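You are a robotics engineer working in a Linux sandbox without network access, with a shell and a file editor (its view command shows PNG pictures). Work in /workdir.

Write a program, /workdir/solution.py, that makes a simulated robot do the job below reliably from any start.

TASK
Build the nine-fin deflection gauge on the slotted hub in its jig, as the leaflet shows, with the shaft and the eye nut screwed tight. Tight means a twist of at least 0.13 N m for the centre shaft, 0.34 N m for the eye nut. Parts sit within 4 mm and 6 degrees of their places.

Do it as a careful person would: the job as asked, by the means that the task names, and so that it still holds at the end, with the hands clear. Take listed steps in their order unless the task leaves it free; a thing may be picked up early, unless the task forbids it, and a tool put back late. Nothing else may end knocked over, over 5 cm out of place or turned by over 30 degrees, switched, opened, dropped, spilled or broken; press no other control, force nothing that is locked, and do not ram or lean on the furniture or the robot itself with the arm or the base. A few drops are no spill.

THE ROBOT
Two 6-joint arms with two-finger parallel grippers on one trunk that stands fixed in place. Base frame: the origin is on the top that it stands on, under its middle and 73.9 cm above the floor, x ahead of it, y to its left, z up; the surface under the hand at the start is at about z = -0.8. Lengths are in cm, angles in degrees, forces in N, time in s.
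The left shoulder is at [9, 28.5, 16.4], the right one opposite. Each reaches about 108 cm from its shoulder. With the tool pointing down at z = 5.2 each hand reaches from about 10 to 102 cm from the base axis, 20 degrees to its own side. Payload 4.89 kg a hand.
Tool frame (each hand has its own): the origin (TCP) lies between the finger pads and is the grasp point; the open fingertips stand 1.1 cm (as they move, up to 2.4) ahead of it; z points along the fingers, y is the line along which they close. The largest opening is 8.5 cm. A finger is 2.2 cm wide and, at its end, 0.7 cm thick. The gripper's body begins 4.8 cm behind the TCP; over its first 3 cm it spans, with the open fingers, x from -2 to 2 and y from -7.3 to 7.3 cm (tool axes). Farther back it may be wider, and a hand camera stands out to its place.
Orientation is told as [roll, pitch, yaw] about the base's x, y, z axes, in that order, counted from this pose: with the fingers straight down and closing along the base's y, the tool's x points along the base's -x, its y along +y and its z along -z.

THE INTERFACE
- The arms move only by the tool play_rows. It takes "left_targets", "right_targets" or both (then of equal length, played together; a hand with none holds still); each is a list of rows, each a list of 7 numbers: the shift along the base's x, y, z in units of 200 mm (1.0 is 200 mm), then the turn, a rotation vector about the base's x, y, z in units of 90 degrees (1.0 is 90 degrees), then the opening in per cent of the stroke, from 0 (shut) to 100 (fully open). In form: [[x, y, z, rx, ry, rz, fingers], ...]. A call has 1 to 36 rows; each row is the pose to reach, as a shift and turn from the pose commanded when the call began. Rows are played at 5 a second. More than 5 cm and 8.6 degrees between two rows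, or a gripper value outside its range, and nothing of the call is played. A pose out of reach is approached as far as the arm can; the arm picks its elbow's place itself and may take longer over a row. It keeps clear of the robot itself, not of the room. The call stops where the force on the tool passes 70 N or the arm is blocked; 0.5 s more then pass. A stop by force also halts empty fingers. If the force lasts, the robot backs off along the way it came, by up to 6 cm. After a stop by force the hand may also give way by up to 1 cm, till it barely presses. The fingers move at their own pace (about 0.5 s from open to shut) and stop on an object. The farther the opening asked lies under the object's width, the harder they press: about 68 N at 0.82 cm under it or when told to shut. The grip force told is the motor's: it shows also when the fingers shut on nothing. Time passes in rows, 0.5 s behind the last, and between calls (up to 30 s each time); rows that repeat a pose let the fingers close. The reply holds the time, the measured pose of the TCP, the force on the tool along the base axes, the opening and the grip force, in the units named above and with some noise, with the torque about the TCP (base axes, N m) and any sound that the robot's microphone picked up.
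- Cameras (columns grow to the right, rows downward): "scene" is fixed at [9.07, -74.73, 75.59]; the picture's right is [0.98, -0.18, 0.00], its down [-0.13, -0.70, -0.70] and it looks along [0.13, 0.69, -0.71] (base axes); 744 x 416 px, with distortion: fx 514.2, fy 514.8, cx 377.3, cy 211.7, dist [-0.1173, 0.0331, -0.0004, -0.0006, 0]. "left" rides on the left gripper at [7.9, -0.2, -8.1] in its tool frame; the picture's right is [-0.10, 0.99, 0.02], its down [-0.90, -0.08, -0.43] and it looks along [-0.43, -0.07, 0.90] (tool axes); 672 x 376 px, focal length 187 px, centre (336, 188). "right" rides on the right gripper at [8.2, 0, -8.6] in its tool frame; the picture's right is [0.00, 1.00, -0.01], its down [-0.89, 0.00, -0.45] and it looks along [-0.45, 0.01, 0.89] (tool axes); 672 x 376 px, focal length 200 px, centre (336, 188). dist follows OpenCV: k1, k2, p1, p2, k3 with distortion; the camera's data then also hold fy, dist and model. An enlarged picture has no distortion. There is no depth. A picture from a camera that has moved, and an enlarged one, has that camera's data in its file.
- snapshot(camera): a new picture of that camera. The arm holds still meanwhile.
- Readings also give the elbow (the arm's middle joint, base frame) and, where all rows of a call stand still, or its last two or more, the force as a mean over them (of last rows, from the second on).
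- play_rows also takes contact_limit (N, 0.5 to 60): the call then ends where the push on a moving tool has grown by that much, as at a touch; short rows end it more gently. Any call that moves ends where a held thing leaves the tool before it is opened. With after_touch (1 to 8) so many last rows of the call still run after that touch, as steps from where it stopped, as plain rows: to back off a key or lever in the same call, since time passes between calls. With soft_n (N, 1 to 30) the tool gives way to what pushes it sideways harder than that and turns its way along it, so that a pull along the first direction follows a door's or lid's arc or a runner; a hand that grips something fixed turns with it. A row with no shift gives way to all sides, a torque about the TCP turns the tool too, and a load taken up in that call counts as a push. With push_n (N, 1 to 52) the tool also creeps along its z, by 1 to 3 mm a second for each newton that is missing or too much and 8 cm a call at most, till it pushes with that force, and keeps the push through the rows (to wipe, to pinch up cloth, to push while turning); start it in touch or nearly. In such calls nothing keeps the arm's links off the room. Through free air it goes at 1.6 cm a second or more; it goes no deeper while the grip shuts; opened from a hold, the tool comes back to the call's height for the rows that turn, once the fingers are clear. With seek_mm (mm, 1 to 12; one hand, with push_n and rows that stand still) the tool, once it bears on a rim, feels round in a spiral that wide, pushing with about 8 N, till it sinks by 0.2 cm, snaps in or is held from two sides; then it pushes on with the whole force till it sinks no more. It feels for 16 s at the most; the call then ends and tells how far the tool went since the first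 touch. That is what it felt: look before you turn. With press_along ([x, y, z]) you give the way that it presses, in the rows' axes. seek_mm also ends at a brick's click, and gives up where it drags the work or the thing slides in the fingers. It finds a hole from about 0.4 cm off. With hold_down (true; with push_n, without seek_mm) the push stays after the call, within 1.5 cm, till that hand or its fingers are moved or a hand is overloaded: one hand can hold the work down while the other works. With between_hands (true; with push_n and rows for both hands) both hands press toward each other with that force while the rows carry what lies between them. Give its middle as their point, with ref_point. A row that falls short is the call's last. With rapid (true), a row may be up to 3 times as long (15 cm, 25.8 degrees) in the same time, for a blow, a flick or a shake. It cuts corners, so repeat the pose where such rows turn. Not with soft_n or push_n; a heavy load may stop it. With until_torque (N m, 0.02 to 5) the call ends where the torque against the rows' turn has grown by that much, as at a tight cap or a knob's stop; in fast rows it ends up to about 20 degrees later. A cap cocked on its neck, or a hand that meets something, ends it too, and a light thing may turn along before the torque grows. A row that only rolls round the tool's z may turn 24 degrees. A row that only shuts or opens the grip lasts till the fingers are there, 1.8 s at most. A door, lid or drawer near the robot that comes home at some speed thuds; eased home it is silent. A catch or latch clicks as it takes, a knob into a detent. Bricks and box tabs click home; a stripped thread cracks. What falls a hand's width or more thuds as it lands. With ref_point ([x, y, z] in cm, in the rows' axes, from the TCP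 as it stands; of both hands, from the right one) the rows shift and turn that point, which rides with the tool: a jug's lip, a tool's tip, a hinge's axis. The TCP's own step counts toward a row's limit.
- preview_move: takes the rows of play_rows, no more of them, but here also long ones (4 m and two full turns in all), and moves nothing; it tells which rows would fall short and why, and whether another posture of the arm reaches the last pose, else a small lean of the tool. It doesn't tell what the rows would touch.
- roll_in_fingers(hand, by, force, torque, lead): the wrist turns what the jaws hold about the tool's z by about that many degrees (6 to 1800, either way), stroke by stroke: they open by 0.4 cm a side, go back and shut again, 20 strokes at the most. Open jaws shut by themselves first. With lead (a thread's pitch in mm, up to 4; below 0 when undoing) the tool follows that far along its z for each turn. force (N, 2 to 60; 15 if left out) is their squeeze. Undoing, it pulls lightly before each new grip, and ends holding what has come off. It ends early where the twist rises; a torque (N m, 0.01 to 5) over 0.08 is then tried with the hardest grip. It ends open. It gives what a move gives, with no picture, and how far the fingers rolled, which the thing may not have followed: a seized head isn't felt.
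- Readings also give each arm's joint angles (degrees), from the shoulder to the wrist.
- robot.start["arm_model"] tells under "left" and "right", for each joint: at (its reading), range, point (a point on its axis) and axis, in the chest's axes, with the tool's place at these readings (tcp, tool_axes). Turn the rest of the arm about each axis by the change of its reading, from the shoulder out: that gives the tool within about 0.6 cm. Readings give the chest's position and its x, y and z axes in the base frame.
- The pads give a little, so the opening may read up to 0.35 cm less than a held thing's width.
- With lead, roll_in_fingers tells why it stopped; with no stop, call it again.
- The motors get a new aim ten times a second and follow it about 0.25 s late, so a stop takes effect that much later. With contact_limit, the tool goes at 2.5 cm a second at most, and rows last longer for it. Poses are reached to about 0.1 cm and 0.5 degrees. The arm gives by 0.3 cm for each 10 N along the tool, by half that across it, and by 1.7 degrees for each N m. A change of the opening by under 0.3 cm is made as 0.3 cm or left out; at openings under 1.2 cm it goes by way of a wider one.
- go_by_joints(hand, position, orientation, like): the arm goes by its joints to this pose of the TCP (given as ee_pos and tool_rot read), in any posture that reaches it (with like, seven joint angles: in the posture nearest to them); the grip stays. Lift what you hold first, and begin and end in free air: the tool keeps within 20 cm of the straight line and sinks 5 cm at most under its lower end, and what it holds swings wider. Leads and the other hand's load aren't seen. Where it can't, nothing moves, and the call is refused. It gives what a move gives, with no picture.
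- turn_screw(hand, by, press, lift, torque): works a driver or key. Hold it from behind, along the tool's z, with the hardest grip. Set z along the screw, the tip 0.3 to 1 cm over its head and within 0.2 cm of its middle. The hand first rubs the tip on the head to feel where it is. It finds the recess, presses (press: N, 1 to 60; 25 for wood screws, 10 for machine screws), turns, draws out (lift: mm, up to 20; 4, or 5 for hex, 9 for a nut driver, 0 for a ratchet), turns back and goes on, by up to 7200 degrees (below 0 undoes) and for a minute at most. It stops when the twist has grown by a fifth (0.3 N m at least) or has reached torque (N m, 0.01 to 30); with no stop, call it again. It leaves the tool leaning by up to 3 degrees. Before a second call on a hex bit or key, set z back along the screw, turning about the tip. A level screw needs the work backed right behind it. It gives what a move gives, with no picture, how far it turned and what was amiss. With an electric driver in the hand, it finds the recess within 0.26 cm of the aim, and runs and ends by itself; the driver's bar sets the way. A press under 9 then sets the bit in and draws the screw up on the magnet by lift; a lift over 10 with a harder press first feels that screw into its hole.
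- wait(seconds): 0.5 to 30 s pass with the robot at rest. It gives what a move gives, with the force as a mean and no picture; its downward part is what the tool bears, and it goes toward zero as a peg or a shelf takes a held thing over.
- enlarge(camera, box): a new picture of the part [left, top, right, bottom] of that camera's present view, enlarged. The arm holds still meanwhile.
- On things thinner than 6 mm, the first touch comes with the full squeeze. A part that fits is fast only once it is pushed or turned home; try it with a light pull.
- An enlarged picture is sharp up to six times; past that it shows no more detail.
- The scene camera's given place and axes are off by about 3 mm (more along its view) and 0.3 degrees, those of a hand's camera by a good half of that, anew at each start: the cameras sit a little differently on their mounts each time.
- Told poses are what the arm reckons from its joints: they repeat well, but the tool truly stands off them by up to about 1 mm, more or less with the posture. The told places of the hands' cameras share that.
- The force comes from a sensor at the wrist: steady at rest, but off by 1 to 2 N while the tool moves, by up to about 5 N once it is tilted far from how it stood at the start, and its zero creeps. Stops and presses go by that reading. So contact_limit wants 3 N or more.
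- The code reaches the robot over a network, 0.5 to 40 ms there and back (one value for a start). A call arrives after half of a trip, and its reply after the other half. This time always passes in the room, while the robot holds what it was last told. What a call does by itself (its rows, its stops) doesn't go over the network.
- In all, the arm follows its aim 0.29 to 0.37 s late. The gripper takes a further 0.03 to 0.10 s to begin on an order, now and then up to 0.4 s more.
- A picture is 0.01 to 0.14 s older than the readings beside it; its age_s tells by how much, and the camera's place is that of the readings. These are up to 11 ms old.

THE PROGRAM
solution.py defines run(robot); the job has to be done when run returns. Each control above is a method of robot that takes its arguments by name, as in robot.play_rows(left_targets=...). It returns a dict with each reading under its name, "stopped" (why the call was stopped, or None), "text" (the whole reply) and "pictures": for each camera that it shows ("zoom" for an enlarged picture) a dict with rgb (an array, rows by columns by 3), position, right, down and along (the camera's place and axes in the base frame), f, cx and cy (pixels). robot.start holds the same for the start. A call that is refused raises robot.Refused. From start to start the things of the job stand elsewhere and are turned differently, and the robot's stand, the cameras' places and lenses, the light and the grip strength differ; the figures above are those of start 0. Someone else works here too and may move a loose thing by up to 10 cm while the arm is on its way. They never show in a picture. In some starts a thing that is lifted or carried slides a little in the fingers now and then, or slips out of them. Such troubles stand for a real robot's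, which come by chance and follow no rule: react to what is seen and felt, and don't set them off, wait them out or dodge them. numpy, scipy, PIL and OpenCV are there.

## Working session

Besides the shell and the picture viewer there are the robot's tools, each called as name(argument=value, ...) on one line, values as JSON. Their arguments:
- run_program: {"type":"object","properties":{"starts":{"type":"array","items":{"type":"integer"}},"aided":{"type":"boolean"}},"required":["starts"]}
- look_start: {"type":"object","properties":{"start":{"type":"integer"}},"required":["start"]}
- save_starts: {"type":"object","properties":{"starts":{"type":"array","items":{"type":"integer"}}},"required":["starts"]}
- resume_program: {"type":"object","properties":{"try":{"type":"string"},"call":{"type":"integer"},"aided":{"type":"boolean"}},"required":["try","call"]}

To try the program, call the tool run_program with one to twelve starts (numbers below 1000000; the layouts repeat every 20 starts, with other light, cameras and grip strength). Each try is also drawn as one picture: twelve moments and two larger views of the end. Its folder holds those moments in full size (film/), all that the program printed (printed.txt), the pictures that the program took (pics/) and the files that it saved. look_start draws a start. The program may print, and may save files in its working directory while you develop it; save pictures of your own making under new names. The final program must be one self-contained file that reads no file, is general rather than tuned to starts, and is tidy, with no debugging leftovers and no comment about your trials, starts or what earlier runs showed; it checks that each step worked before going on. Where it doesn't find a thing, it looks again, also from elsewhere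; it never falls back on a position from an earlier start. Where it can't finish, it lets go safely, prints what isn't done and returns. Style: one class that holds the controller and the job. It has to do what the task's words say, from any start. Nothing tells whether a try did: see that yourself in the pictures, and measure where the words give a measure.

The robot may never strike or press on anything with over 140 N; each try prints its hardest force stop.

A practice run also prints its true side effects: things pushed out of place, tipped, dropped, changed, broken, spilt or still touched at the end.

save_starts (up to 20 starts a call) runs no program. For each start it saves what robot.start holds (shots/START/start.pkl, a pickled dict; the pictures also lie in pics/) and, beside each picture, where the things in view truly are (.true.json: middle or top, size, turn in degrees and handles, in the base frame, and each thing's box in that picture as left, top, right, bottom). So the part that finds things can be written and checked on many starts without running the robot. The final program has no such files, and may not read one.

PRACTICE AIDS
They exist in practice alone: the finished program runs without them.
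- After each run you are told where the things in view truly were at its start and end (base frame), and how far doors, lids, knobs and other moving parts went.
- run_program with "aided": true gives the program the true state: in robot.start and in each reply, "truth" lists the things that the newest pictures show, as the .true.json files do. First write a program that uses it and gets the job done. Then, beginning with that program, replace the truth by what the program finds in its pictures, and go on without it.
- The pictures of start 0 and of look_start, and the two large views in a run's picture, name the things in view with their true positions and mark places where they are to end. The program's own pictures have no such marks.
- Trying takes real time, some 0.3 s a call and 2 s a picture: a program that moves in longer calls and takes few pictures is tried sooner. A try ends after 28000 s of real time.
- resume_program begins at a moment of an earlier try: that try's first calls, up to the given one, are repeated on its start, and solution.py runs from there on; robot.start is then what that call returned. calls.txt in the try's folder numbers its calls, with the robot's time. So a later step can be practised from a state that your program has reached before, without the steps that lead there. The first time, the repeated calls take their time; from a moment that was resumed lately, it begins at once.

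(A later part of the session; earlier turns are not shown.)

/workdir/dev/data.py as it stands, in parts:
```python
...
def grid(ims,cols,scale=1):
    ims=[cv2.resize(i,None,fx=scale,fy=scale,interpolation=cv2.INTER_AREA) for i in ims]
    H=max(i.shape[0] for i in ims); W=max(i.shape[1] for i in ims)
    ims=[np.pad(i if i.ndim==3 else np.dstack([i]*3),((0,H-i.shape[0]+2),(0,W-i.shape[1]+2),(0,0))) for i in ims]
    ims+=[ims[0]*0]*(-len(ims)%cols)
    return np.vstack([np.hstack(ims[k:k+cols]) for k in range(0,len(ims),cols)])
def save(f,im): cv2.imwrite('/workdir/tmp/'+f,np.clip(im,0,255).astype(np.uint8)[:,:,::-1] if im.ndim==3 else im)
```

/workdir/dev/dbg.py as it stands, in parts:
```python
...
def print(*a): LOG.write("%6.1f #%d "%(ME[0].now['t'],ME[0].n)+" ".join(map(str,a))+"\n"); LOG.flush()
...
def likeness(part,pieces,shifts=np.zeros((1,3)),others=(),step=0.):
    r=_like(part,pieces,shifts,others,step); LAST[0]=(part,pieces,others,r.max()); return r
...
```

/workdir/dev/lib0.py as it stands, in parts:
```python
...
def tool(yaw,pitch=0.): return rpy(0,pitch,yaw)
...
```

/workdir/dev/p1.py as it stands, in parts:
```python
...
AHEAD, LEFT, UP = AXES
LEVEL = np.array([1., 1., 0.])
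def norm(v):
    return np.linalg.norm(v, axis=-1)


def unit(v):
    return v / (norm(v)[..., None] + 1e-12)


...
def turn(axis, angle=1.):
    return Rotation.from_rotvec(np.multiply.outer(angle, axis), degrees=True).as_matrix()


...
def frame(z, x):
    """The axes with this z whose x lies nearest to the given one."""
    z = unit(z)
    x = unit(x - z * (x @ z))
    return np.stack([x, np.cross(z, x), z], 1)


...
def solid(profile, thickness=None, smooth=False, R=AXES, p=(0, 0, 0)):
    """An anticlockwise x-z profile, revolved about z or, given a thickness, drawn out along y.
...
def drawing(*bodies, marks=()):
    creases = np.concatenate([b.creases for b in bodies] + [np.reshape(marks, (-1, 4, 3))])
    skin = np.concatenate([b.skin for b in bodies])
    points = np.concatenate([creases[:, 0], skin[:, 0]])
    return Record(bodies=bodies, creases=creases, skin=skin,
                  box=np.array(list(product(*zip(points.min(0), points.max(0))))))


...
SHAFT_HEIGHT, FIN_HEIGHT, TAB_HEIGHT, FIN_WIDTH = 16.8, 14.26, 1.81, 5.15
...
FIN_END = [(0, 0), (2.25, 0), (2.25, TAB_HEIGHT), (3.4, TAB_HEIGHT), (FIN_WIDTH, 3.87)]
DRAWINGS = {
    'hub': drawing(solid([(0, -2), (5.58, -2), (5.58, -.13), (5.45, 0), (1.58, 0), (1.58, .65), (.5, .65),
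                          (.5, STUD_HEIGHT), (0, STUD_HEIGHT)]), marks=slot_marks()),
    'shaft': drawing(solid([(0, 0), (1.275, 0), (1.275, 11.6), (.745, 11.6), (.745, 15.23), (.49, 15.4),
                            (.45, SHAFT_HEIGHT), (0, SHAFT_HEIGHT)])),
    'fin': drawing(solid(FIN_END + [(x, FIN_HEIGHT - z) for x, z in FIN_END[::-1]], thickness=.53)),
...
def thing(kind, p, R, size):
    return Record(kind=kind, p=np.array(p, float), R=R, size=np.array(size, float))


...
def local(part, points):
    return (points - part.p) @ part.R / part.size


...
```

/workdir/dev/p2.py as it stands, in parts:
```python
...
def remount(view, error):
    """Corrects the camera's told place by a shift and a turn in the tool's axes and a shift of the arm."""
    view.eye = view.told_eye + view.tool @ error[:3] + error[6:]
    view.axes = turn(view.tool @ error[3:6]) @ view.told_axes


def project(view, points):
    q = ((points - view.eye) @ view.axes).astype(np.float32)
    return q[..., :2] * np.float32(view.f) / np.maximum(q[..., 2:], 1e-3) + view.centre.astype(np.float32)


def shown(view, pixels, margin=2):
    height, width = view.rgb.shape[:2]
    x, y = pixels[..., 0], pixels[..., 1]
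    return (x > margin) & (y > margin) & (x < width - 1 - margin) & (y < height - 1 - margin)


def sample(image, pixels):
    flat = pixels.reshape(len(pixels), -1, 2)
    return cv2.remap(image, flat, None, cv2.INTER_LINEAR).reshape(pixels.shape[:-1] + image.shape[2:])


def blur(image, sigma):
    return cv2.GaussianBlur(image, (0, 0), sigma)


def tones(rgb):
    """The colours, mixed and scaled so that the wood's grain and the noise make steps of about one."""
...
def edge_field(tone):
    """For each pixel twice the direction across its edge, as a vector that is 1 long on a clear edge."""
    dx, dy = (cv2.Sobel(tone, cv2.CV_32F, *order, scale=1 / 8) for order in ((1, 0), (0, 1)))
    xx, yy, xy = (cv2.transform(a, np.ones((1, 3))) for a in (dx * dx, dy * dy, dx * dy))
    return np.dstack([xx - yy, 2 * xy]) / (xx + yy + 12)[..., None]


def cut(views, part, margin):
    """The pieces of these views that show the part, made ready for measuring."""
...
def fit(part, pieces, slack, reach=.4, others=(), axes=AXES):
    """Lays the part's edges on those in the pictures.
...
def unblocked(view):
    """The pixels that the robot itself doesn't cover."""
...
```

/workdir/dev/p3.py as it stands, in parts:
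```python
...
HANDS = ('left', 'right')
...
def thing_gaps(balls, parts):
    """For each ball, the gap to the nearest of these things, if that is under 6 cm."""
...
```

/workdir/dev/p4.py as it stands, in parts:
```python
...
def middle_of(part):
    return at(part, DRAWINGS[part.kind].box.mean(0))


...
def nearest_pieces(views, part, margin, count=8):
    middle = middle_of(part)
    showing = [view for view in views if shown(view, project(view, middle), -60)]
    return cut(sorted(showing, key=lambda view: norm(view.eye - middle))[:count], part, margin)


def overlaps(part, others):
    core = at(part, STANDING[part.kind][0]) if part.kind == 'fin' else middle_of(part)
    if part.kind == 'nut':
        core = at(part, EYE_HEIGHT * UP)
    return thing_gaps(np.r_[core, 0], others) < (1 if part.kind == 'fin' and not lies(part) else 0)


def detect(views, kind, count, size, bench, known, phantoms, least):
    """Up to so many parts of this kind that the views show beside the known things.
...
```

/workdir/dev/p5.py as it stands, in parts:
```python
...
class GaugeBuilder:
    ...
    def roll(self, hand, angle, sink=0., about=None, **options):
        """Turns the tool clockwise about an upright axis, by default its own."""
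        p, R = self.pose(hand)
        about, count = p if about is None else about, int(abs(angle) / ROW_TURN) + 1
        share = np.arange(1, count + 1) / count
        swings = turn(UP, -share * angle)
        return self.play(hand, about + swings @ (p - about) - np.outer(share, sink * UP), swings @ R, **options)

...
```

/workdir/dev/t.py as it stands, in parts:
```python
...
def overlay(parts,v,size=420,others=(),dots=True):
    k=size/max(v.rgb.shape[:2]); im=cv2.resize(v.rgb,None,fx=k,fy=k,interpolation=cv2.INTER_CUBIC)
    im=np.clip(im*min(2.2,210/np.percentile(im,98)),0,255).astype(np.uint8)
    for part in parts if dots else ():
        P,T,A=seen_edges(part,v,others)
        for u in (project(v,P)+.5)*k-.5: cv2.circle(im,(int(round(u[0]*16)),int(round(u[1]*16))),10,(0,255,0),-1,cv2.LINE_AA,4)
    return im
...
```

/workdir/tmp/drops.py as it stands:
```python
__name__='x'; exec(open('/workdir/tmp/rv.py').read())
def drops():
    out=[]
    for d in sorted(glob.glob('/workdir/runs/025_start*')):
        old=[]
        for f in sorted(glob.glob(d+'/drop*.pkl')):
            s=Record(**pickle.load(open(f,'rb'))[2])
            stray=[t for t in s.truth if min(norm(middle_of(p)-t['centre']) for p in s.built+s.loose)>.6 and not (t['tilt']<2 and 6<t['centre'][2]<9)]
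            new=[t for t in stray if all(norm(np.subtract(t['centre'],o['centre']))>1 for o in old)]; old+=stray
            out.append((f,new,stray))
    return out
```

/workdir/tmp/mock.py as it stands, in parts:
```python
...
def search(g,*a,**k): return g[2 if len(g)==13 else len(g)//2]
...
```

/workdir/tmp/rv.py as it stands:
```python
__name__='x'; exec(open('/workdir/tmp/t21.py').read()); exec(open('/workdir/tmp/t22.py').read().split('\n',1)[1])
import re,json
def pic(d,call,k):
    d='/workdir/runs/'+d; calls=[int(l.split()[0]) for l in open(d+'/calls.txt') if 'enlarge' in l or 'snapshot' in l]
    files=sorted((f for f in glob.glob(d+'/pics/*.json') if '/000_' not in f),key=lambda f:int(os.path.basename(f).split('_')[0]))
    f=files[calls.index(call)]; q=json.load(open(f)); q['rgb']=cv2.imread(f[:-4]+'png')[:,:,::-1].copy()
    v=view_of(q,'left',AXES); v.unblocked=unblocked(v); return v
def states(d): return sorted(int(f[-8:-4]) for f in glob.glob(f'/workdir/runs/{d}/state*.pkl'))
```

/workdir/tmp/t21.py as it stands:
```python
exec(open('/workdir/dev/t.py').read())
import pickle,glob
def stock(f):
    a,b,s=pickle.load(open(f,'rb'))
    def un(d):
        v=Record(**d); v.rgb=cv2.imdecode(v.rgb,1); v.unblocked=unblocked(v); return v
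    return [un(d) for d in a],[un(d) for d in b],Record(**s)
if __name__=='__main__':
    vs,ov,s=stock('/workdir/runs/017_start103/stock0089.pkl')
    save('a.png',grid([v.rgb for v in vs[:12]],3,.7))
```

View /workdir/tmp/a.png

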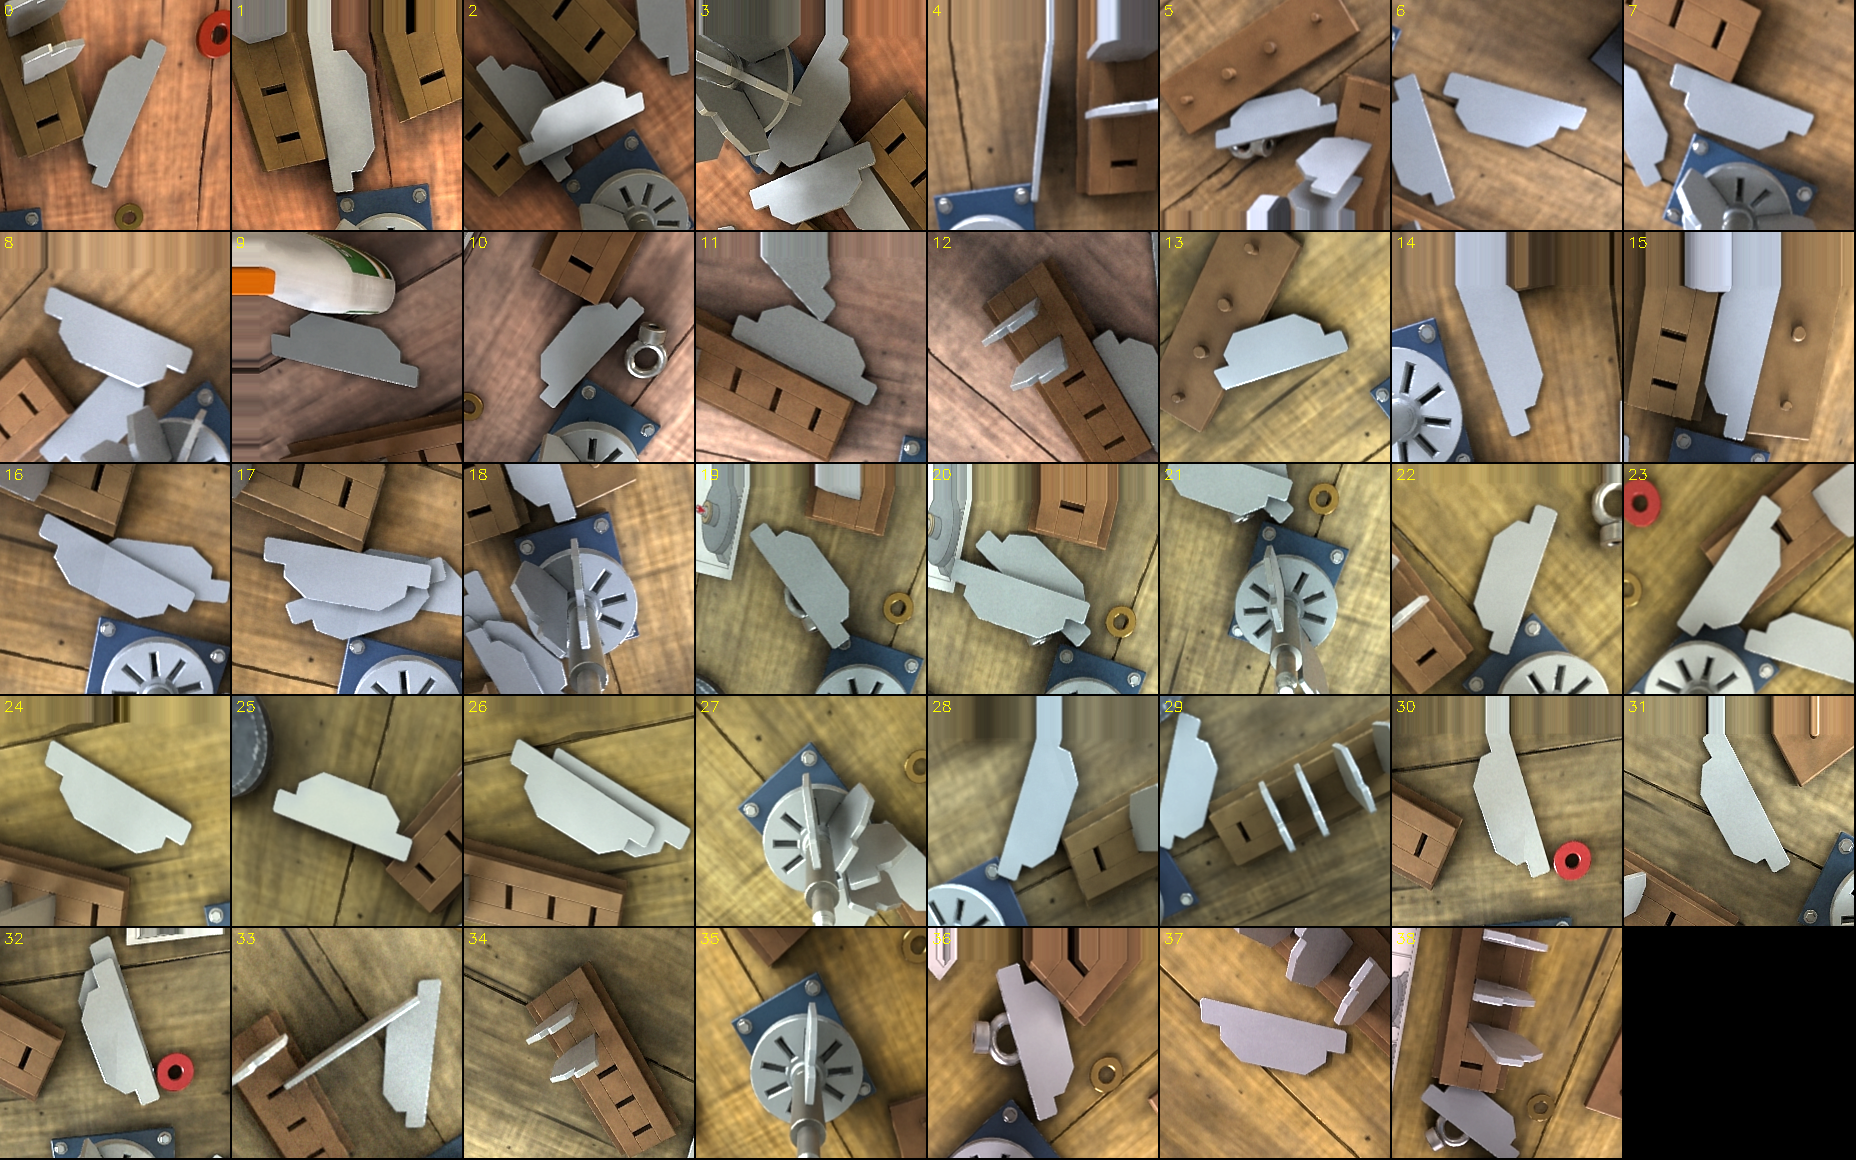

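```bash
cd /workdir && cat > tmp/stray.py <<'E'
from itertools import permutations

def support(views, starts, ends, count):
    """How well the views show straight edges between these points, each tried at so many places."""
    total, seen = 0, 1
    shares = (np.arange(count, dtype=np.float32)[:, None] + .5) / count
    for view in views:
        a, b = project(view, starts), project(view, ends)
        pixels, along = a[..., None, :] + shares * (b - a)[..., None, :], unit(b - a)
        found, dx, dy = sample(view.field, pixels).mean(-2), along[..., 0], along[..., 1]
        total = total - found[..., 0] * (dx * dx - dy * dy) - found[..., 1] * 2 * dx * dy
        seen = seen + shown(view, pixels).mean(-1)
    return total / seen


def straight_edges(views, bench, known, count):
    """The ends of the clearest straight edges in the room that belong to no known thing."""
    rays, edges = [], [np.zeros((0, 2, 3))]
    for view in views:
        lines = cv2.createLineSegmentDetector().detect((np.sqrt(view.rgb[..., 2]) * 16).astype(np.uint8))[0].reshape(-1, 2, 2)
        lines = lines[norm(lines[:, 1] - lines[:, 0]) > 28]
        rays.append(np.dstack([(lines - view.centre) / view.f, np.ones(lines.shape[:2])]) @ view.axes.T)
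    for (one, own), (two, theirs) in permutations(zip(views, rays), 2):
        normals = np.cross(theirs[:, 0], theirs[:, 1])
        depths = (normals @ (two.eye - one.eye))[:, None, None] / np.einsum('mj,nkj->mnk', normals, own)
        ends = (one.eye + own * depths[..., None]).reshape(-1, 2, 3)
        ends = ends[(abs(ends[..., 2] - bench - 10.5) < 11).all(1) & (abs(norm(ends[:, 1] - ends[:, 0]) - 10.5) < 7)]
        edges.append(ends)
    edges = np.concatenate(edges)
    n=len(edges)
    edges = edges[thing_gaps(np.c_[edges.mean(1), np.zeros(len(edges))], known) > .15][:30000]
    scores = support(views, edges[:, 0], edges[:, 1], 10) * norm(edges[:, 1] - edges[:, 0]) ** .3
    best = []
    while len(best) < count and scores.max(initial=0) > .5:
        a, b = edge = edges[scores.argmax()]
        best.append(edge)
        scores[(norm(np.cross(edges - a, unit(b - a))).max(1) < .8) & (norm(edges.mean(1) - edge.mean(0)) < 8)] = 0
    if VERB: print('   lines',[len(r) for r in rays],n,len(edges),len(best))
    return best


def stray_fins(views, size, bench, known):
    """Guesses at fins in any attitude: each is swung round an edge that may be one of its long sides."""
    views = [Record(**vars(view), field=blur(edge_field(tones(view.rgb)) * view.unblocked[..., None], 1.5)) for view in views]
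    rim = np.array([(x, 0, z) for x, z in FIN_PROFILE]) * size
    rim = np.concatenate([np.linspace(a, b, round(norm(b - a) / 2.2) + 1)[:-1] for a, b in zip(rim, np.roll(rim, -1, 0))])
    guesses = []
    for a, b in straight_edges(views, bench, known, 40):
        R = frame(b - a, UP + .01) @ turn(UP, np.arange(0., 360, 6))
        spare = [(x, max((FIN_HEIGHT - 2 * z) * size[2] - norm(b - a), 0) / 2 + .4) for x, z in (FIN_END[0], FIN_END[-1])]
        anchors = np.array([(x * size[0], y, FIN_HEIGHT / 2 * size[2] + z) for x, slide in spare for z in np.arange(-slide, slide, .3) for y in (-.15, .15)])
        p = (a + b) / 2 - anchors @ R.mT
        points = p[:, :, None] + (rim @ R.mT)[:, None]
        scores = support(views, points, np.roll(points, -1, 2), 2).mean(2)
        i, j = np.unravel_index(scores.argmax(), scores.shape)
        guesses.append((scores[i, j], thing('fin', p[i, j], R[i], size)))
    return sorted(guesses, key=lambda pair: -pair[0])[:12]
FIN_PROFILE=FIN_END + [(x, FIN_HEIGHT - z) for x, z in FIN_END[::-1]]; VERB=1
E
cat > tmp/t42.py <<'E'
exec(open('/workdir/tmp/drops.py').read()); exec(open('/workdir/tmp/stray.py').read()); VERB=0
N=int(sys.argv[1])
for i,(f,new,stray) in enumerate(drops()):
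    vs,_,s=stock(f); vs=vs[:N]; t0=time.time(); known=s.built+s.loose
    G=stray_fins(vs,s.size,s.bench,known); t1=time.time(); res=[]
    for sc,g in G:
        pc=nearest_pieces(vs,g,.5); oth=[o for o in known if norm(middle_of(o)-middle_of(g))<16]
        part=fit(g,pc,[.5,.5,.5,6,6,6],.5,oth); L=likeness(part,pc,others=oth)[0]
        e=[norm(middle_of(part)-t['centre']) for t in new]; e2=min(norm(middle_of(part)-t['centre']) for t in s.truth)
        res.append((L,sc,min(e+[99]),e2))
    good=[r for r in res if r[2]<.6]; bad=[r for r in res if r[3]>3]; mid=[r for r in res if .6<r[3]<=3]
    print(i,'%.1f %.1f s'%(t1-t0,time.time()-t1),'GOOD %.2f raw %.2f err %.2f'%max(good)[:3] if good else 'MISSED' if new else '-','| near %.2f'%max(mid)[0] if mid else '','| bad %.2f raw %.2f'%max(bad)[:2] if bad else '')
E
OMP_NUM_THREADS=1 python tmp/t42.py 6
```

```text
0 1.8 1.3 s GOOD 0.81 raw 0.56 err 0.08  | bad 0.59 raw 0.51
1 1.3 1.5 s GOOD 0.88 raw 0.54 err 0.10  | bad 0.63 raw 0.54
2 1.5 1.5 s GOOD 0.81 raw 0.54 err 0.11  | bad 0.58 raw 0.52
3 1.4 1.5 s MISSED  | bad 0.60 raw 0.48
4 1.5 1.6 s GOOD 0.79 raw 0.59 err 0.09 | near 0.63 | bad 0.59 raw 0.55
5 1.6 1.7 s GOOD 0.84 raw 0.64 err 0.07 | near 0.66 
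6 1.8 1.4 s GOOD 0.89 raw 0.67 err 0.07  | bad 0.61 raw 0.58
7 1.7 1.3 s GOOD 0.89 raw 0.66 err 0.18  | bad 0.56 raw 0.60
8 1.6 1.2 s GOOD 0.83 raw 0.55 err 0.08  | bad 0.46 raw 0.55
9 1.4 1.3 s MISSED  | bad 0.59 raw 0.57
10 1.5 1.1 s GOOD 0.89 raw 0.60 err 0.06  | bad 0.62 raw 0.54
11 1.5 1.1 s GOOD 0.85 raw 0.55 err 0.11  | bad 0.64 raw 0.57
12 1.7 1.2 s -  | bad 0.55 raw 0.55
13 1.4 1.0 s GOOD 0.89 raw 0.55 err 0.20  | bad 0.59 raw 0.52
14 1.9 1.1 s GOOD 0.90 raw 0.67 err 0.14  | bad 0.57 raw 0.51
15 2.1 1.3 s GOOD 0.90 raw 0.59 err 0.13  | bad 0.54 raw 0.51
16 2.7 1.5 s GOOD 0.87 raw 0.56 err 0.11  | bad 0.52 raw 0.47
17 2.0 1.3 s GOOD 0.76 raw 0.53 err 0.13  | bad 0.52 raw 0.47
18 2.4 1.2 s MISSED  | bad 0.56 raw 0.56
19 1.8 0.6 s MISSED  | bad 0.63 raw 0.55
20 1.5 0.6 s MISSED  | bad 0.62 raw 0.58
21 1.6 0.6 s MISSED  | bad 0.61 raw 0.60
22 1.7 1.3 s GOOD 0.89 raw 0.52 err 0.18  | bad 0.59 raw 0.51
23 1.5 1.5 s GOOD 0.89 raw 0.58 err 0.21  | bad 0.56 raw 0.56
24 1.6 1.8 s GOOD 0.91 raw 0.64 err 0.08  | bad 0.54 raw 0.51
25 1.4 0.8 s GOOD 0.91 raw 0.69 err 0.07  | bad 0.67 raw 0.61
26 1.5 1.0 s GOOD 0.85 raw 0.55 err 0.07  | bad 0.66 raw 0.54
27 2.1 1.3 s MISSED  | bad 0.58 raw 0.57
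28 1.4 1.4 s GOOD 0.88 raw 0.55 err 0.10  | bad 0.62 raw 0.51
29 1.6 1.0 s MISSED  | bad 0.57 raw 0.51
30 1.5 1.0 s GOOD 0.87 raw 0.50 err 0.05  | bad 0.60 raw 0.51
31 1.4 1.4 s GOOD 0.89 raw 0.55 err 0.14  | bad 0.55 raw 0.54
32 1.1 0.9 s MISSED  | bad 0.55 raw 0.52
33 1.4 1.6 s GOOD 0.76 raw 0.53 err 0.10  | bad 0.51 raw 0.51
34 1.1 1.1 s -  | bad 0.63 raw 0.53
35 1.8 1.0 s MISSED  | bad 0.64 raw 0.62
36 1.3 1.6 s GOOD 0.85 raw 0.56 err 0.06  | bad 0.56 raw 0.55
37 1.5 1.3 s GOOD 0.88 raw 0.65 err 0.11  | bad 0.60 raw 0.50
38 1.6 1.6 s MISSED  | bad 0.60 raw 0.47
```

```bash
cd /workdir && python - <<'E'
s=open('tmp/stray.py').read()
s=s.replace("""    rim = np.concatenate([np.linspace(a, b, round(norm(b - a) / 2.2) + 1)[:-1] for a, b in zip(rim, np.roll(rim, -1, 0))])\n""","")
s=s.replace("known, 40)","known, 160)").replace("np.roll(points, -1, 2), 2).mean(2)","np.roll(points, -1, 2), 3).mean(2)").replace(" for y in (-.15, .15)])","])").replace("(x * size[0], y, ","(x * size[0], 0, ")
s=s.replace("view.unblocked[..., None], 1.5)","view.unblocked[..., None], 2)")
open('tmp/stray.py','w').write(s)
E
export OMP_NUM_THREADS=1; python tmp/t42.py 6 > tmp/o6.txt & python tmp/t42.py 4 > tmp/o4.txt; wait; paste <(cut -c1-75 tmp/o6.txt) <(cut -d' ' -f5- tmp/o4.txt) | column -t -s$'\t'
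```

```text
bash: column: command not found
```

```bash
cd /workdir && paste <(cut -c1-85 tmp/o6.txt) <(cut -d' ' -f5- tmp/o4.txt) | expand -t 86
```

```text
0 3.6 1.0 s MISSED  | bad 0.51 raw 0.44                                               GOOD 0.83 raw 0.41 err 0.10  | bad 0.59 raw 0.42
1 2.9 1.2 s MISSED  | bad 0.64 raw 0.48                                               MISSED  | bad 0.60 raw 0.46
2 2.9 0.9 s MISSED  | bad 0.55 raw 0.49                                               MISSED  | bad 0.57 raw 0.47
3 3.1 1.0 s MISSED  | bad 0.56 raw 0.50                                               MISSED  | bad 0.58 raw 0.39
4 3.4 1.2 s GOOD 0.79 raw 0.54 err 0.09 | near 0.58 | bad 0.60 raw 0.49               MISSED | near 0.52 | bad 0.60 raw 0.48
5 3.5 2.0 s GOOD 0.84 raw 0.49 err 0.07 | near 0.62 | bad 0.50 raw 0.51               MISSED | near 0.56 | bad 0.56 raw 0.48
6 3.6 0.9 s GOOD 0.89 raw 0.54 err 0.07  | bad 0.65 raw 0.53                          GOOD 0.89 raw 0.49 err 0.06  | bad 0.57 raw 0.43
7 3.3 1.1 s GOOD 0.89 raw 0.51 err 0.17  | bad 0.58 raw 0.51                          GOOD 0.88 raw 0.47 err 0.16  | bad 0.57 raw 0.52
8 3.4 1.1 s MISSED  | bad 0.46 raw 0.51                                               MISSED  | bad 0.56 raw 0.42
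9 3.4 1.6 s MISSED  | bad 0.58 raw 0.52                                               MISSED  | bad 0.60 raw 0.45
10 3.5 1.1 s MISSED  | bad 0.57 raw 0.48                                              MISSED  | bad 0.55 raw 0.45
11 3.2 1.2 s MISSED  | bad 0.52 raw 0.48                                              MISSED  | bad 0.62 raw 0.47
12 3.6 1.3 s -  | bad 0.48 raw 0.48                                                   -  | bad 0.57 raw 0.44
13 3.1 1.1 s GOOD 0.89 raw 0.50 err 0.18  | bad 0.53 raw 0.48                         MISSED  | bad 0.56 raw 0.47
14 4.4 1.1 s GOOD 0.90 raw 0.51 err 0.14  | bad 0.53 raw 0.50                         GOOD 0.89 raw 0.48 err 0.12  | bad 0.55 raw 0.39
15 4.1 1.3 s GOOD 0.90 raw 0.52 err 0.14  | bad 0.55 raw 0.47                         GOOD 0.89 raw 0.46 err 0.14  | bad 0.53 raw 0.44
16 4.4 1.5 s GOOD 0.87 raw 0.47 err 0.11  | bad 0.52 raw 0.44                         GOOD 0.87 raw 0.44 err 0.12  | bad 0.53 raw 0.45
17 3.9 1.0 s MISSED  | bad 0.53 raw 0.43                                              MISSED  | bad 0.53 raw 0.44
18 4.1 1.0 s MISSED  | bad 0.50 raw 0.46                                              MISSED  | bad 0.47 raw 0.43
19 3.9 0.7 s MISSED  | bad 0.60 raw 0.55                                              MISSED  | bad 0.58 raw 0.46
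20 3.3 0.8 s MISSED  | bad 0.60 raw 0.55                                              MISSED  | bad 0.54 raw 0.46
21 3.4 0.7 s MISSED  | bad 0.58 raw 0.56                                              MISSED  | bad 0.54 raw 0.43
22 3.2 1.1 s GOOD 0.89 raw 0.52 err 0.19  | bad 0.56 raw 0.51                         GOOD 0.88 raw 0.49 err 0.23  | bad 0.55 raw 0.51
23 3.1 1.0 s MISSED  | bad 0.54 raw 0.53                                              MISSED  | bad 0.67 raw 0.46
24 2.9 1.4 s GOOD 0.91 raw 0.51 err 0.08  | bad 0.56 raw 0.49                         GOOD 0.89 raw 0.46 err 0.07  | bad 0.55 raw 0.45
25 2.8 0.7 s MISSED  | bad 0.57 raw 0.57                                              GOOD 0.91 raw 0.49 err 0.10  | bad 0.51 raw 0.46
26 2.8 0.7 s MISSED  | bad 0.65 raw 0.53                                              MISSED  | bad 0.62 raw 0.46
27 3.0 1.0 s MISSED  | bad 0.59 raw 0.54                                              MISSED | near 0.38 | bad 0.61 raw 0.45
28 2.7 1.1 s GOOD 0.88 raw 0.51 err 0.11  | bad 0.50 raw 0.46                         GOOD 0.88 raw 0.48 err 0.12  | bad 0.51 raw 0.42
29 2.7 1.2 s MISSED  | bad 0.51 raw 0.52                                              MISSED  | bad 0.62 raw 0.43
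30 2.9 0.9 s MISSED  | bad 0.60 raw 0.45                                              MISSED  | bad 0.60 raw 0.42
31 3.0 1.0 s MISSED  | bad 0.55 raw 0.52                                              MISSED  | bad 0.54 raw 0.46
32 2.5 0.9 s MISSED  | bad 0.54 raw 0.47                                              MISSED  | bad 0.53 raw 0.44
33 2.9 0.9 s GOOD 0.63 raw 0.47 err 0.48  | bad 0.56 raw 0.49                         GOOD 0.61 raw 0.45 err 0.56 | near 0.47 | bad 0.54 raw 0.46
34 2.5 1.0 s -  | bad 0.57 raw 0.45                                                   -  | bad 0.65 raw 0.50
35 3.3 0.8 s MISSED  | bad 0.64 raw 0.54                                              MISSED  | bad 0.64 raw 0.48
36 3.0 1.2 s MISSED  | bad 0.53 raw 0.52                                              MISSED  | bad 0.51 raw 0.47
37 2.9 0.7 s MISSED  | bad 0.59 raw 0.52                                              MISSED  | bad 0.59 raw 0.52
38 3.2 1.3 s MISSED  | bad 0.56 raw 0.44                                              MISSED  | bad 0.63 raw 0.44
```

```bash
cd /workdir && cat > tmp/t43.py <<'E'
exec(open('/workdir/tmp/drops.py').read()); exec(open('/workdir/tmp/stray.py').read())
D=drops(); ims=[]
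for i in map(int,sys.argv[1:]):
    f,new,stray=D[i]; vs,_,s=stock(f); known=s.built+s.loose
    G=stray_fins(vs,s.size,s.bench,known); c=np.array(new[0]['centre']); print([bool(shown(v,project(v,c),20)) for v in vs])
    v=max(vs,key=lambda v:shown(v,project(v,c),40)*1.+shown(v,project(v,middle_of(G[0][1])),20)); ims.append(overlay([g for _,g in G[:4]],v,672)); ims.append(255*norm(edge_field(tones(v.rgb))))
save('a.png',grid(ims,2))
E
OMP_NUM_THREADS=1 python tmp/t43.py 3 9 19
```

```text
   lines [78, 82, 58, 61, 91, 88] 11122 10511 160
[True, True, True, True, True, True]
   lines [71, 59, 70, 80, 67, 70] 10637 9735 160
[False, True, False, True, True, False]
   lines [68, 77, 80, 63, 74, 73] 8380 8228 160
[True, True, True, True, True, True]
```

View /workdir/tmp/a.png

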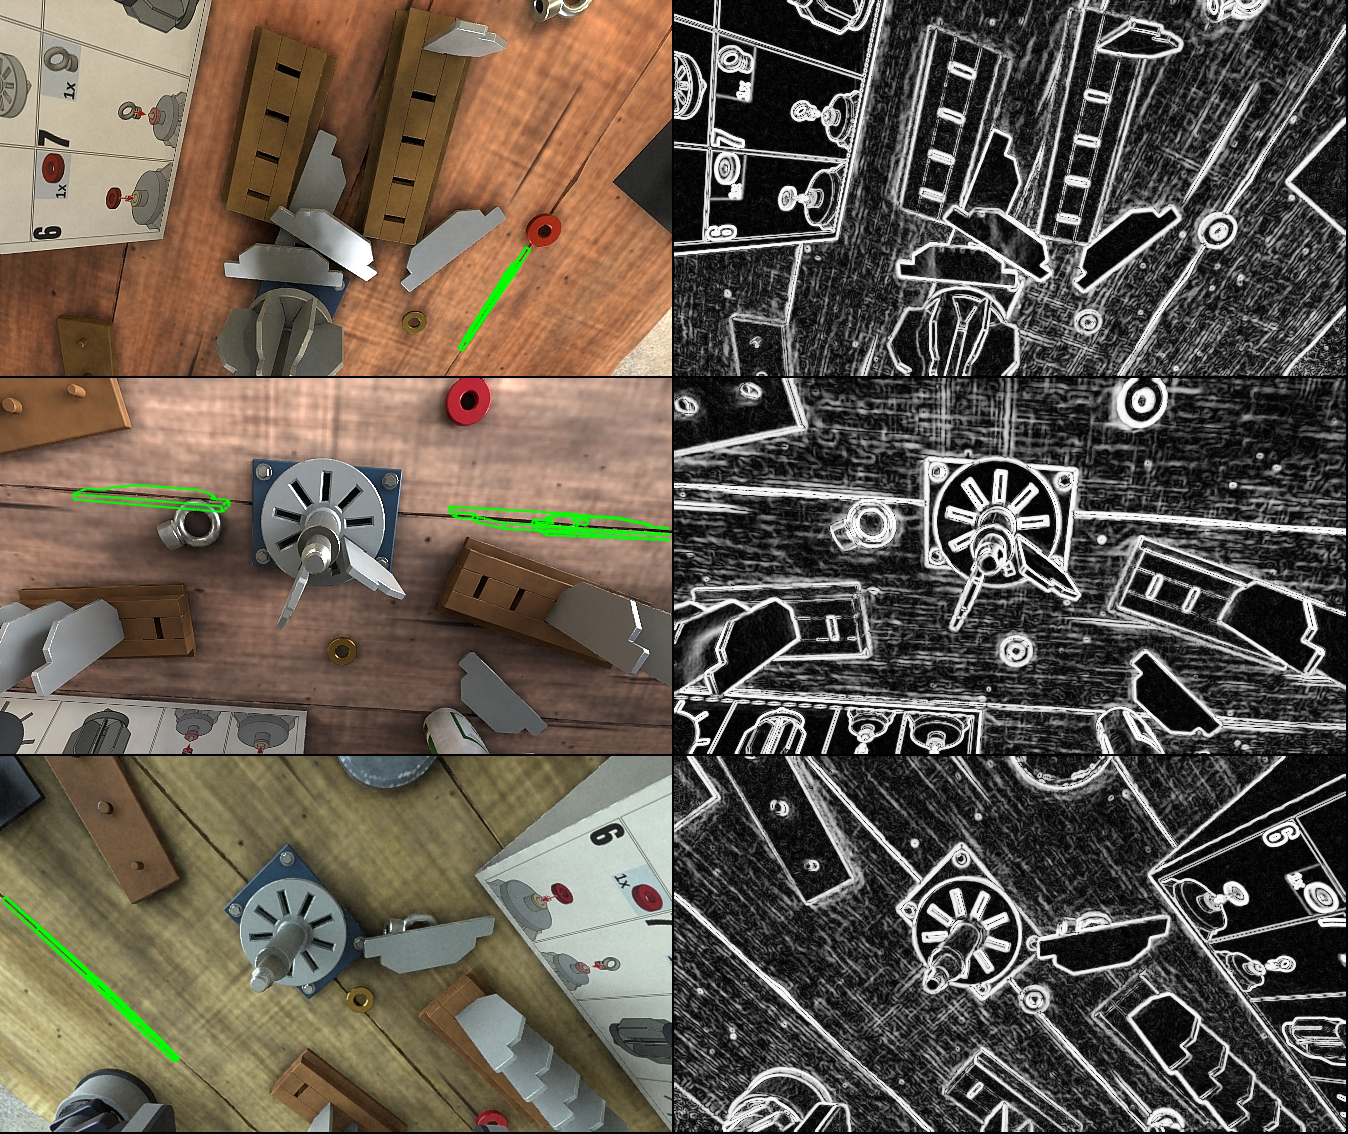

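```bash
cd /workdir && cat > tmp/stray.py <<'E'
from itertools import permutations

def metal_edges(view):
    """The view with only those edges that border on something less brown than the bench."""
    red, _, blue = cv2.split(np.log(blur(view.rgb.astype(np.float32), .8) + 3))
    grey = cv2.morphologyEx(np.uint8(red - blue < np.median(red - blue) - .2), cv2.MORPH_OPEN, np.ones((5, 5)))
    field = edge_field(tones(view.rgb)) * (cv2.dilate(grey, None, iterations=4) * view.unblocked)[..., None]
    lines = cv2.createLineSegmentDetector().detect(np.uint8(blue * 45))[0].reshape(-1, 2, 2)
    lines = lines[norm(lines[:, 1] - lines[:, 0]) > 28]
    return Record(**vars(view), field=blur(field, 1.5), plain=blur(grey * (1 - norm(field)), 1.5),
                  rays=np.dstack([(lines - view.centre) / view.f, np.ones(lines.shape[:2])]) @ view.axes.T)


def support(views, starts, ends, count):
    """How well the views show straight edges between these points, each tried at so many places."""
    total, seen = 0, 1
    shares = (np.arange(count, dtype=np.float32)[:, None] + .5) / count
    for view in views:
        a, b = project(view, starts), project(view, ends)
        pixels, along = a[..., None, :] + shares * (b - a)[..., None, :], unit(b - a)
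        found, dx, dy = sample(view.field, pixels).mean(-2), along[..., 0], along[..., 1]
        total = total - found[..., 0] * (dx * dx - dy * dy) - found[..., 1] * 2 * dx * dy
        seen = seen + shown(view, pixels).mean(-1)
    return total / seen


def straight_edges(views, bench, known, count):
    """The ends of the clearest straight edges in the room that belong to no known thing."""
    edges, best = [], []
    for one, two in permutations(views, 2):
        normals = np.cross(two.rays[:, 0], two.rays[:, 1])
        depths = (normals @ (two.eye - one.eye))[:, None, None] / np.einsum('mj,nkj->mnk', normals, one.rays)
        ends = (one.eye + one.rays * depths[..., None]).reshape(-1, 2, 3)
        edges.append(ends[(abs(ends[..., 2] - bench - 10.8) < 11).all(1) & (abs(norm(ends[:, 1] - ends[:, 0]) - 10.5) < 7)])
    edges = np.concatenate(edges)
    edges = edges[thing_gaps(np.c_[edges.mean(1), np.zeros(len(edges))], known) > .15][:30000]
    scores = support(views, edges[:, 0], edges[:, 1], 10)
    while len(best) < count and scores.max(initial=0) > .2:
        a, b = edge = edges[scores.argmax()]
        best.append(edge)
        scores[(norm(np.cross(edges - a, unit(b - a))).max(1) < .8) & (norm(edges.mean(1) - edge.mean(0)) < 8)] = 0
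    if VERB: print('   lines',len(edges),len(best))
    return best


def stray_fins(views, size, bench, known):
    """Guesses at fins in any attitude: each is swung round an edge that may be one of its long sides."""
    views = [metal_edges(view) for view in views]
    rim = np.array([(x, 0, z) for x, z in FIN_PROFILE]) * size
    guesses = []
    for a, b in straight_edges(views, bench, known, 300):
        R = frame(b - a, UP + .01) @ turn(UP, np.arange(0., 360, 6))
        spare = [(x, max((FIN_HEIGHT - 2 * z) * size[2] - norm(b - a), 0) / 2 + .4) for x, z in (FIN_END[0], FIN_END[-1])]
        anchors = np.array([(x * size[0], 0, FIN_HEIGHT / 2 * size[2] + z) for x, slide in spare for z in np.arange(-slide, slide, .3)])
        p = (a + b) / 2 - anchors @ R.mT
        points = p[:, :, None] + (rim @ R.mT)[:, None]
        face = .7 * points + .3 * points.mean(2, keepdims=True)
        plain = sum(sample(view.plain, project(view, face)).mean(2) for view in views) / (1 + sum(shown(view, project(view, face)).mean(2) for view in views))
        scores = support(views, points, np.roll(points, -1, 2), 3).mean(2) * np.sqrt(plain) * (points[..., 2].min(2) > bench - .5)
        i, j = np.unravel_index(scores.argmax(), scores.shape)
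        guesses.append((scores[i, j], thing('fin', p[i, j], R[i], size)))
    return sorted([g for g in guesses if not overlaps(g[1], known)], key=lambda pair: -pair[0])[:20]
FIN_PROFILE=FIN_END + [(x, FIN_HEIGHT - z) for x, z in FIN_END[::-1]]; VERB=1
E
export OMP_NUM_THREADS=1; python tmp/t42.py 6 > tmp/o6.txt & python tmp/t42.py 4 > tmp/o4.txt; wait; paste <(cut -c1-85 tmp/o6.txt) <(cut -d' ' -f5- tmp/o4.txt) | expand -t 80
```

```text
0 10.6 2.3 s GOOD 0.81 raw 0.42 err 0.09 | near 0.50 | bad 0.40 raw 0.17        GOOD 0.83 raw 0.39 err 0.11  | bad 0.40 raw 0.17
1 9.3 3.1 s GOOD 0.88 raw 0.38 err 0.11 | near 0.51 | bad 0.55 raw 0.22         GOOD 0.87 raw 0.39 err 0.10 | near 0.57 | bad 0.60 raw 0.19
2 10.9 3.7 s GOOD 0.81 raw 0.23 err 0.09 | near 0.50 | bad 0.37 raw 0.21        GOOD 0.80 raw 0.39 err 0.12 | near 0.53 | bad 0.46 raw 0.19
3 11.4 3.9 s GOOD 0.77 raw 0.45 err 0.24 | near 0.46 | bad 0.38 raw 0.20        GOOD 0.75 raw 0.38 err 0.20 | near 0.32 | bad 0.30 raw 0.17
4 12.9 2.4 s GOOD 0.79 raw 0.22 err 0.16 | near 0.53 | bad 0.57 raw 0.23        GOOD 0.79 raw 0.22 err 0.10 | near 0.53 | bad 0.61 raw 0.21
5 12.2 3.0 s GOOD 0.84 raw 0.47 err 0.07 | near 0.65 | bad 0.37 raw 0.22        GOOD 0.82 raw 0.31 err 0.13 | near 0.77 | bad 0.51 raw 0.20
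6 12.0 2.0 s GOOD 0.89 raw 0.53 err 0.07 | near 0.70 | bad 0.55 raw 0.22        GOOD 0.89 raw 0.48 err 0.06 | near 0.38 | bad 0.56 raw 0.18
7 11.0 2.5 s GOOD 0.89 raw 0.32 err 0.18 | near 0.66 | bad 0.42 raw 0.31        GOOD 0.88 raw 0.48 err 0.16 | near 0.56 | bad 0.45 raw 0.23
8 11.1 2.1 s GOOD 0.83 raw 0.42 err 0.08 | near 0.82 | bad 0.22 raw 0.27        GOOD 0.83 raw 0.36 err 0.09 | near 0.62 | bad 0.32 raw 0.20
9 10.2 1.5 s GOOD 0.81 raw 0.26 err 0.08  | bad 0.51 raw 0.17                   GOOD 0.79 raw 0.23 err 0.07  | bad 0.52 raw 0.17
10 12.5 2.7 s GOOD 0.89 raw 0.45 err 0.07 | near 0.40 | bad 0.43 raw 0.18       GOOD 0.89 raw 0.39 err 0.06 | near 0.52 | bad 0.43 raw 0.17
11 12.2 2.4 s GOOD 0.85 raw 0.39 err 0.11 | near 0.77 | bad 0.37 raw 0.23       GOOD 0.84 raw 0.25 err 0.12 | near 0.70 | bad 0.36 raw 0.18
12 11.5 2.0 s - | near 0.52 | bad 0.30 raw 0.19                                 - | near 0.70 | bad 0.51 raw 0.21
13 8.0 1.3 s GOOD 0.89 raw 0.51 err 0.18  | bad 0.50 raw 0.18                   GOOD 0.88 raw 0.37 err 0.30  | bad 0.52 raw 0.15
14 13.2 2.1 s GOOD 0.90 raw 0.51 err 0.14  | bad 0.55 raw 0.24                  GOOD 0.90 raw 0.46 err 0.11 | near 0.36 | bad 0.57 raw 0.18
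15 12.8 2.5 s GOOD 0.90 raw 0.28 err 0.12 | near 0.66                           GOOD 0.90 raw 0.40 err 0.12 | near 0.63 
16 14.0 2.8 s GOOD 0.87 raw 0.51 err 0.11 | near 0.52                           GOOD 0.87 raw 0.45 err 0.12 | near 0.65 
17 13.4 2.4 s GOOD 0.76 raw 0.33 err 0.14 | near 0.56                           GOOD 0.76 raw 0.38 err 0.09 | near 0.56 | bad 0.32 raw 0.23
18 12.9 2.0 s MISSED | near 0.60 | bad 0.43 raw 0.26                            MISSED | near 0.57 | bad 0.27 raw 0.21
19 10.3 2.6 s GOOD 0.79 raw 0.43 err 0.06  | bad 0.46 raw 0.21                  GOOD 0.78 raw 0.36 err 0.07  | bad 0.50 raw 0.17
20 9.5 3.3 s GOOD 0.74 raw 0.32 err 0.05  | bad 0.40 raw 0.26                   GOOD 0.74 raw 0.34 err 0.04  | bad 0.40 raw 0.19
21 9.9 2.9 s MISSED | near 0.31 | bad 0.48 raw 0.21                             MISSED | near 0.34 | bad 0.46 raw 0.16
22 11.5 1.8 s GOOD 0.88 raw 0.54 err 0.20  | bad 0.52 raw 0.21                  GOOD 0.88 raw 0.45 err 0.22 | near 0.67 | bad 0.54 raw 0.20
23 10.6 3.1 s GOOD 0.90 raw 0.47 err 0.21 | near 0.51 | bad 0.50 raw 0.21       GOOD 0.89 raw 0.28 err 0.27 | near 0.52 | bad 0.55 raw 0.18
24 10.0 3.1 s GOOD 0.91 raw 0.54 err 0.08  | bad 0.29 raw 0.26                  GOOD 0.89 raw 0.45 err 0.07  | bad 0.36 raw 0.17
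25 9.9 1.5 s GOOD 0.91 raw 0.31 err 0.06  | bad 0.54 raw 0.24                   GOOD 0.91 raw 0.31 err 0.06 | near 0.34 | bad 0.36 raw 0.16
26 9.9 2.5 s GOOD 0.85 raw 0.47 err 0.07 | near 0.46 | bad 0.49 raw 0.24        GOOD 0.82 raw 0.40 err 0.06 | near 0.37 | bad 0.43 raw 0.18
27 10.3 2.5 s MISSED  | bad 0.35 raw 0.24                                       GOOD 0.57 raw 0.24 err 0.09  | bad 0.57 raw 0.19
28 9.3 2.0 s GOOD 0.88 raw 0.54 err 0.13 | near 0.50 | bad 0.52 raw 0.21        GOOD 0.88 raw 0.50 err 0.12  | bad 0.69 raw 0.14
29 9.3 2.1 s GOOD 0.73 raw 0.22 err 0.09 | near 0.38 | bad 0.46 raw 0.18        MISSED | near 0.41 | bad 0.37 raw 0.19
30 10.1 1.6 s GOOD 0.88 raw 0.41 err 0.05 | near 0.41 | bad 0.58 raw 0.18       GOOD 0.87 raw 0.37 err 0.05  | bad 0.46 raw 0.15
31 7.4 2.5 s GOOD 0.90 raw 0.34 err 0.15 | near 0.65 | bad 0.44 raw 0.24        GOOD 0.89 raw 0.27 err 0.14 | near 0.63 | bad 0.44 raw 0.18
32 7.1 1.7 s GOOD 0.85 raw 0.38 err 0.05 | near 0.68 | bad 0.43 raw 0.20        GOOD 0.85 raw 0.33 err 0.06 | near 0.65 | bad 0.49 raw 0.15
33 9.3 2.6 s GOOD 0.75 raw 0.22 err 0.11 | near 0.58 | bad 0.41 raw 0.20        GOOD 0.74 raw 0.19 err 0.15 | near 0.53 | bad 0.43 raw 0.20
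34 9.6 1.3 s -  | bad 0.47 raw 0.25                                             -  | bad 0.46 raw 0.22
35 9.7 1.2 s GOOD 0.62 raw 0.25 err 0.10  | bad 0.50 raw 0.22                   GOOD 0.64 raw 0.22 err 0.11  | bad 0.51 raw 0.16
36 10.7 3.2 s GOOD 0.85 raw 0.45 err 0.06  | bad 0.43 raw 0.26                  GOOD 0.84 raw 0.43 err 0.06 | near 0.39 | bad 0.49 raw 0.18
37 10.4 2.1 s GOOD 0.88 raw 0.52 err 0.11 | near 0.61 | bad 0.47 raw 0.22       GOOD 0.87 raw 0.46 err 0.13  | bad 0.38 raw 0.20
38 11.2 2.6 s GOOD 0.70 raw 0.23 err 0.09 | near 0.53 | bad 0.41 raw 0.20       GOOD 0.70 raw 0.17 err 0.10 | near 0.45 | bad 0.39 raw 0.19
```

```bash
cd /workdir && cat >> tmp/rv.py <<'E'
def pic2(d,c,k,hand=None):
    v=pic(d,c,None)
    if hand is None: hand=min(HANDS,key=lambda h:abs(np.log(v.f/k.camera[h].f)*0)+norm((v.told_axes@k.camera[h].axes.T)[:,2]+UP))
    cam=k.camera[hand]; v.tool=v.told_axes@cam.axes.T; v.hand=hand; v.tcp=v.told_eye-v.tool@cam.eye+k.error[hand][6:]; remount(v,k.error[hand]); return v
E
cat > tmp/t44.py <<'E'
exec(open('/workdir/tmp/drops.py').read())
from scipy.optimize import minimize
D=drops(); ims=[]
for i in (3,11,25):
    f=D[i][0]; vs,_,s=stock(f); racks=[r for r in s.fixtures if r.kind=='rack']
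    r0=min(racks,key=lambda r:norm((r.p-s.place)*LEVEL)); grp=[r for r in racks if abs(local(r0,r.p)[0])<1 and abs(local(r0,r.p)[1])<18 and r.R[:,0]@r0.R[:,0]>.99]
    mid=np.mean([r.p for r in grp],0); half=max(norm(r.p-mid) for r in grp)/s.size[0]; mid[2]=s.bench
    def make(x):
        a,b,h1,c,d,h2,e1,e2=x
        DRAWINGS['rk']=drawing(solid([(a,0),(b,0),(b,h1),(a,h1)],thickness=2*(half+e1)),solid([(c,h1),(d,h1),(d,h2),(c,h2)],thickness=2*(half+e2)))
        return thing('rk',mid,r0.R,s.size)
    x=np.array([-3.2,5.4,.75,-2.1,4.3,2.6,2.8,2.1]); part=make(x); pc=cut(vs,part,1); part=fit(part,pc,[.3,.3,0,0,0,1]); mid=part.p; r0.R=part.R
    for st in (.2,.1,.05,.05):
        for j in range(8):
            c=[x+st*k*np.eye(8)[j] for k in (-2,-1,0,1,2)]; sc=[likeness(make(y),pc)[0] for y in c]; x=c[int(np.argmax(sc))]
    print(len(grp),half/(len(grp)-1)*2,x,max(sc)); ims+=[overlay([make(x)],p,400) for p in pc[:3]]
save('a.png',grid(ims,5))
E
OMP_NUM_THREADS=1 python tmp/t44.py; grep -H 'held ' runs/0{19,22,24,25}*/log.txt | python -c "
import sys,re
for l in sys.stdin:
    m=re.search(r'held (\w+).*\| off \[(.*?)\] tilt (\d+)',l)
    if m:
        o=list(map(float,m[2].split()))
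        if abs(o[2])>.35 or max(abs(o[0]),abs(o[1]))>.2: print(l.split('/')[1],re.search('#(\d+)',l)[1],m[1],o,m[3])"
```

```text
5 4.283191733599788 [-3.2   5.35  0.75 -2.    4.3   2.5   2.1   2.1 ] 0.5916752541150163
5 4.28168592388295 [-2.4   5.45  0.15 -2.    4.5   2.25  2.75  2.75] 0.6328032275122707
5 4.286127380065333 [-3.2   5.45  0.45 -2.1   4.35  2.35  2.8   2.75] 0.536879502389066
019_start103 231 fin [0.04, 0.07, -0.58] 0
019_start103 272 fin [-0.01, 0.04, -0.46] 0
019_start113 299 fin [-0.02, 0.18, 2.71] 1
019_start114 278 fin [-0.01, 0.06, 0.68] 0
019_start114 302 fin [0.0, -0.07, 0.47] 0
019_start114 416 nut [-0.34, 0.21, -0.09] 1
022_start121 137 fin [-0.09, 0.0, 0.66] 0
022_start121 229 fin [-0.0, -0.05, 0.66] 0
022_start121 251 fin [-0.01, -0.02, 0.5] 0
022_start123 108 shaft [-0.03, 0.0, 2.08] 0
022_start123 168 fin [0.07, 0.01, 1.26] 1
022_start123 212 fin [0.02, 0.02, 0.4] 0
022_start123 285 fin [0.01, 0.03, 0.56] 0
022_start129 254 fin [-0.08, 0.04, 0.37] 0
022_start129 278 fin [0.02, -0.01, 0.42] 0
022_start132 224 fin [0.11, 0.07, 2.26] 0
022_start132 321 fin [-0.02, 0.01, 1.54] 0
022_start135 204 fin [0.07, 0.04, 0.66] 0
022_start135 293 fin [0.02, 0.0, 0.47] 0
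022_start137 182 fin [0.03, -0.01, 0.37] 0
022_start137 246 fin [-0.08, -0.02, 0.56] 1
022_start137 270 fin [-0.05, 0.03, 0.52] 1
024_start301 196 fin [-0.18, -0.25, 3.26] 2
025_start144 257 fin [0.03, -0.04, 3.06] 0
025_start154 155 fin [0.08, -0.02, 0.61] 0<string>:7: SyntaxWarning: invalid escape sequence '\d'
```

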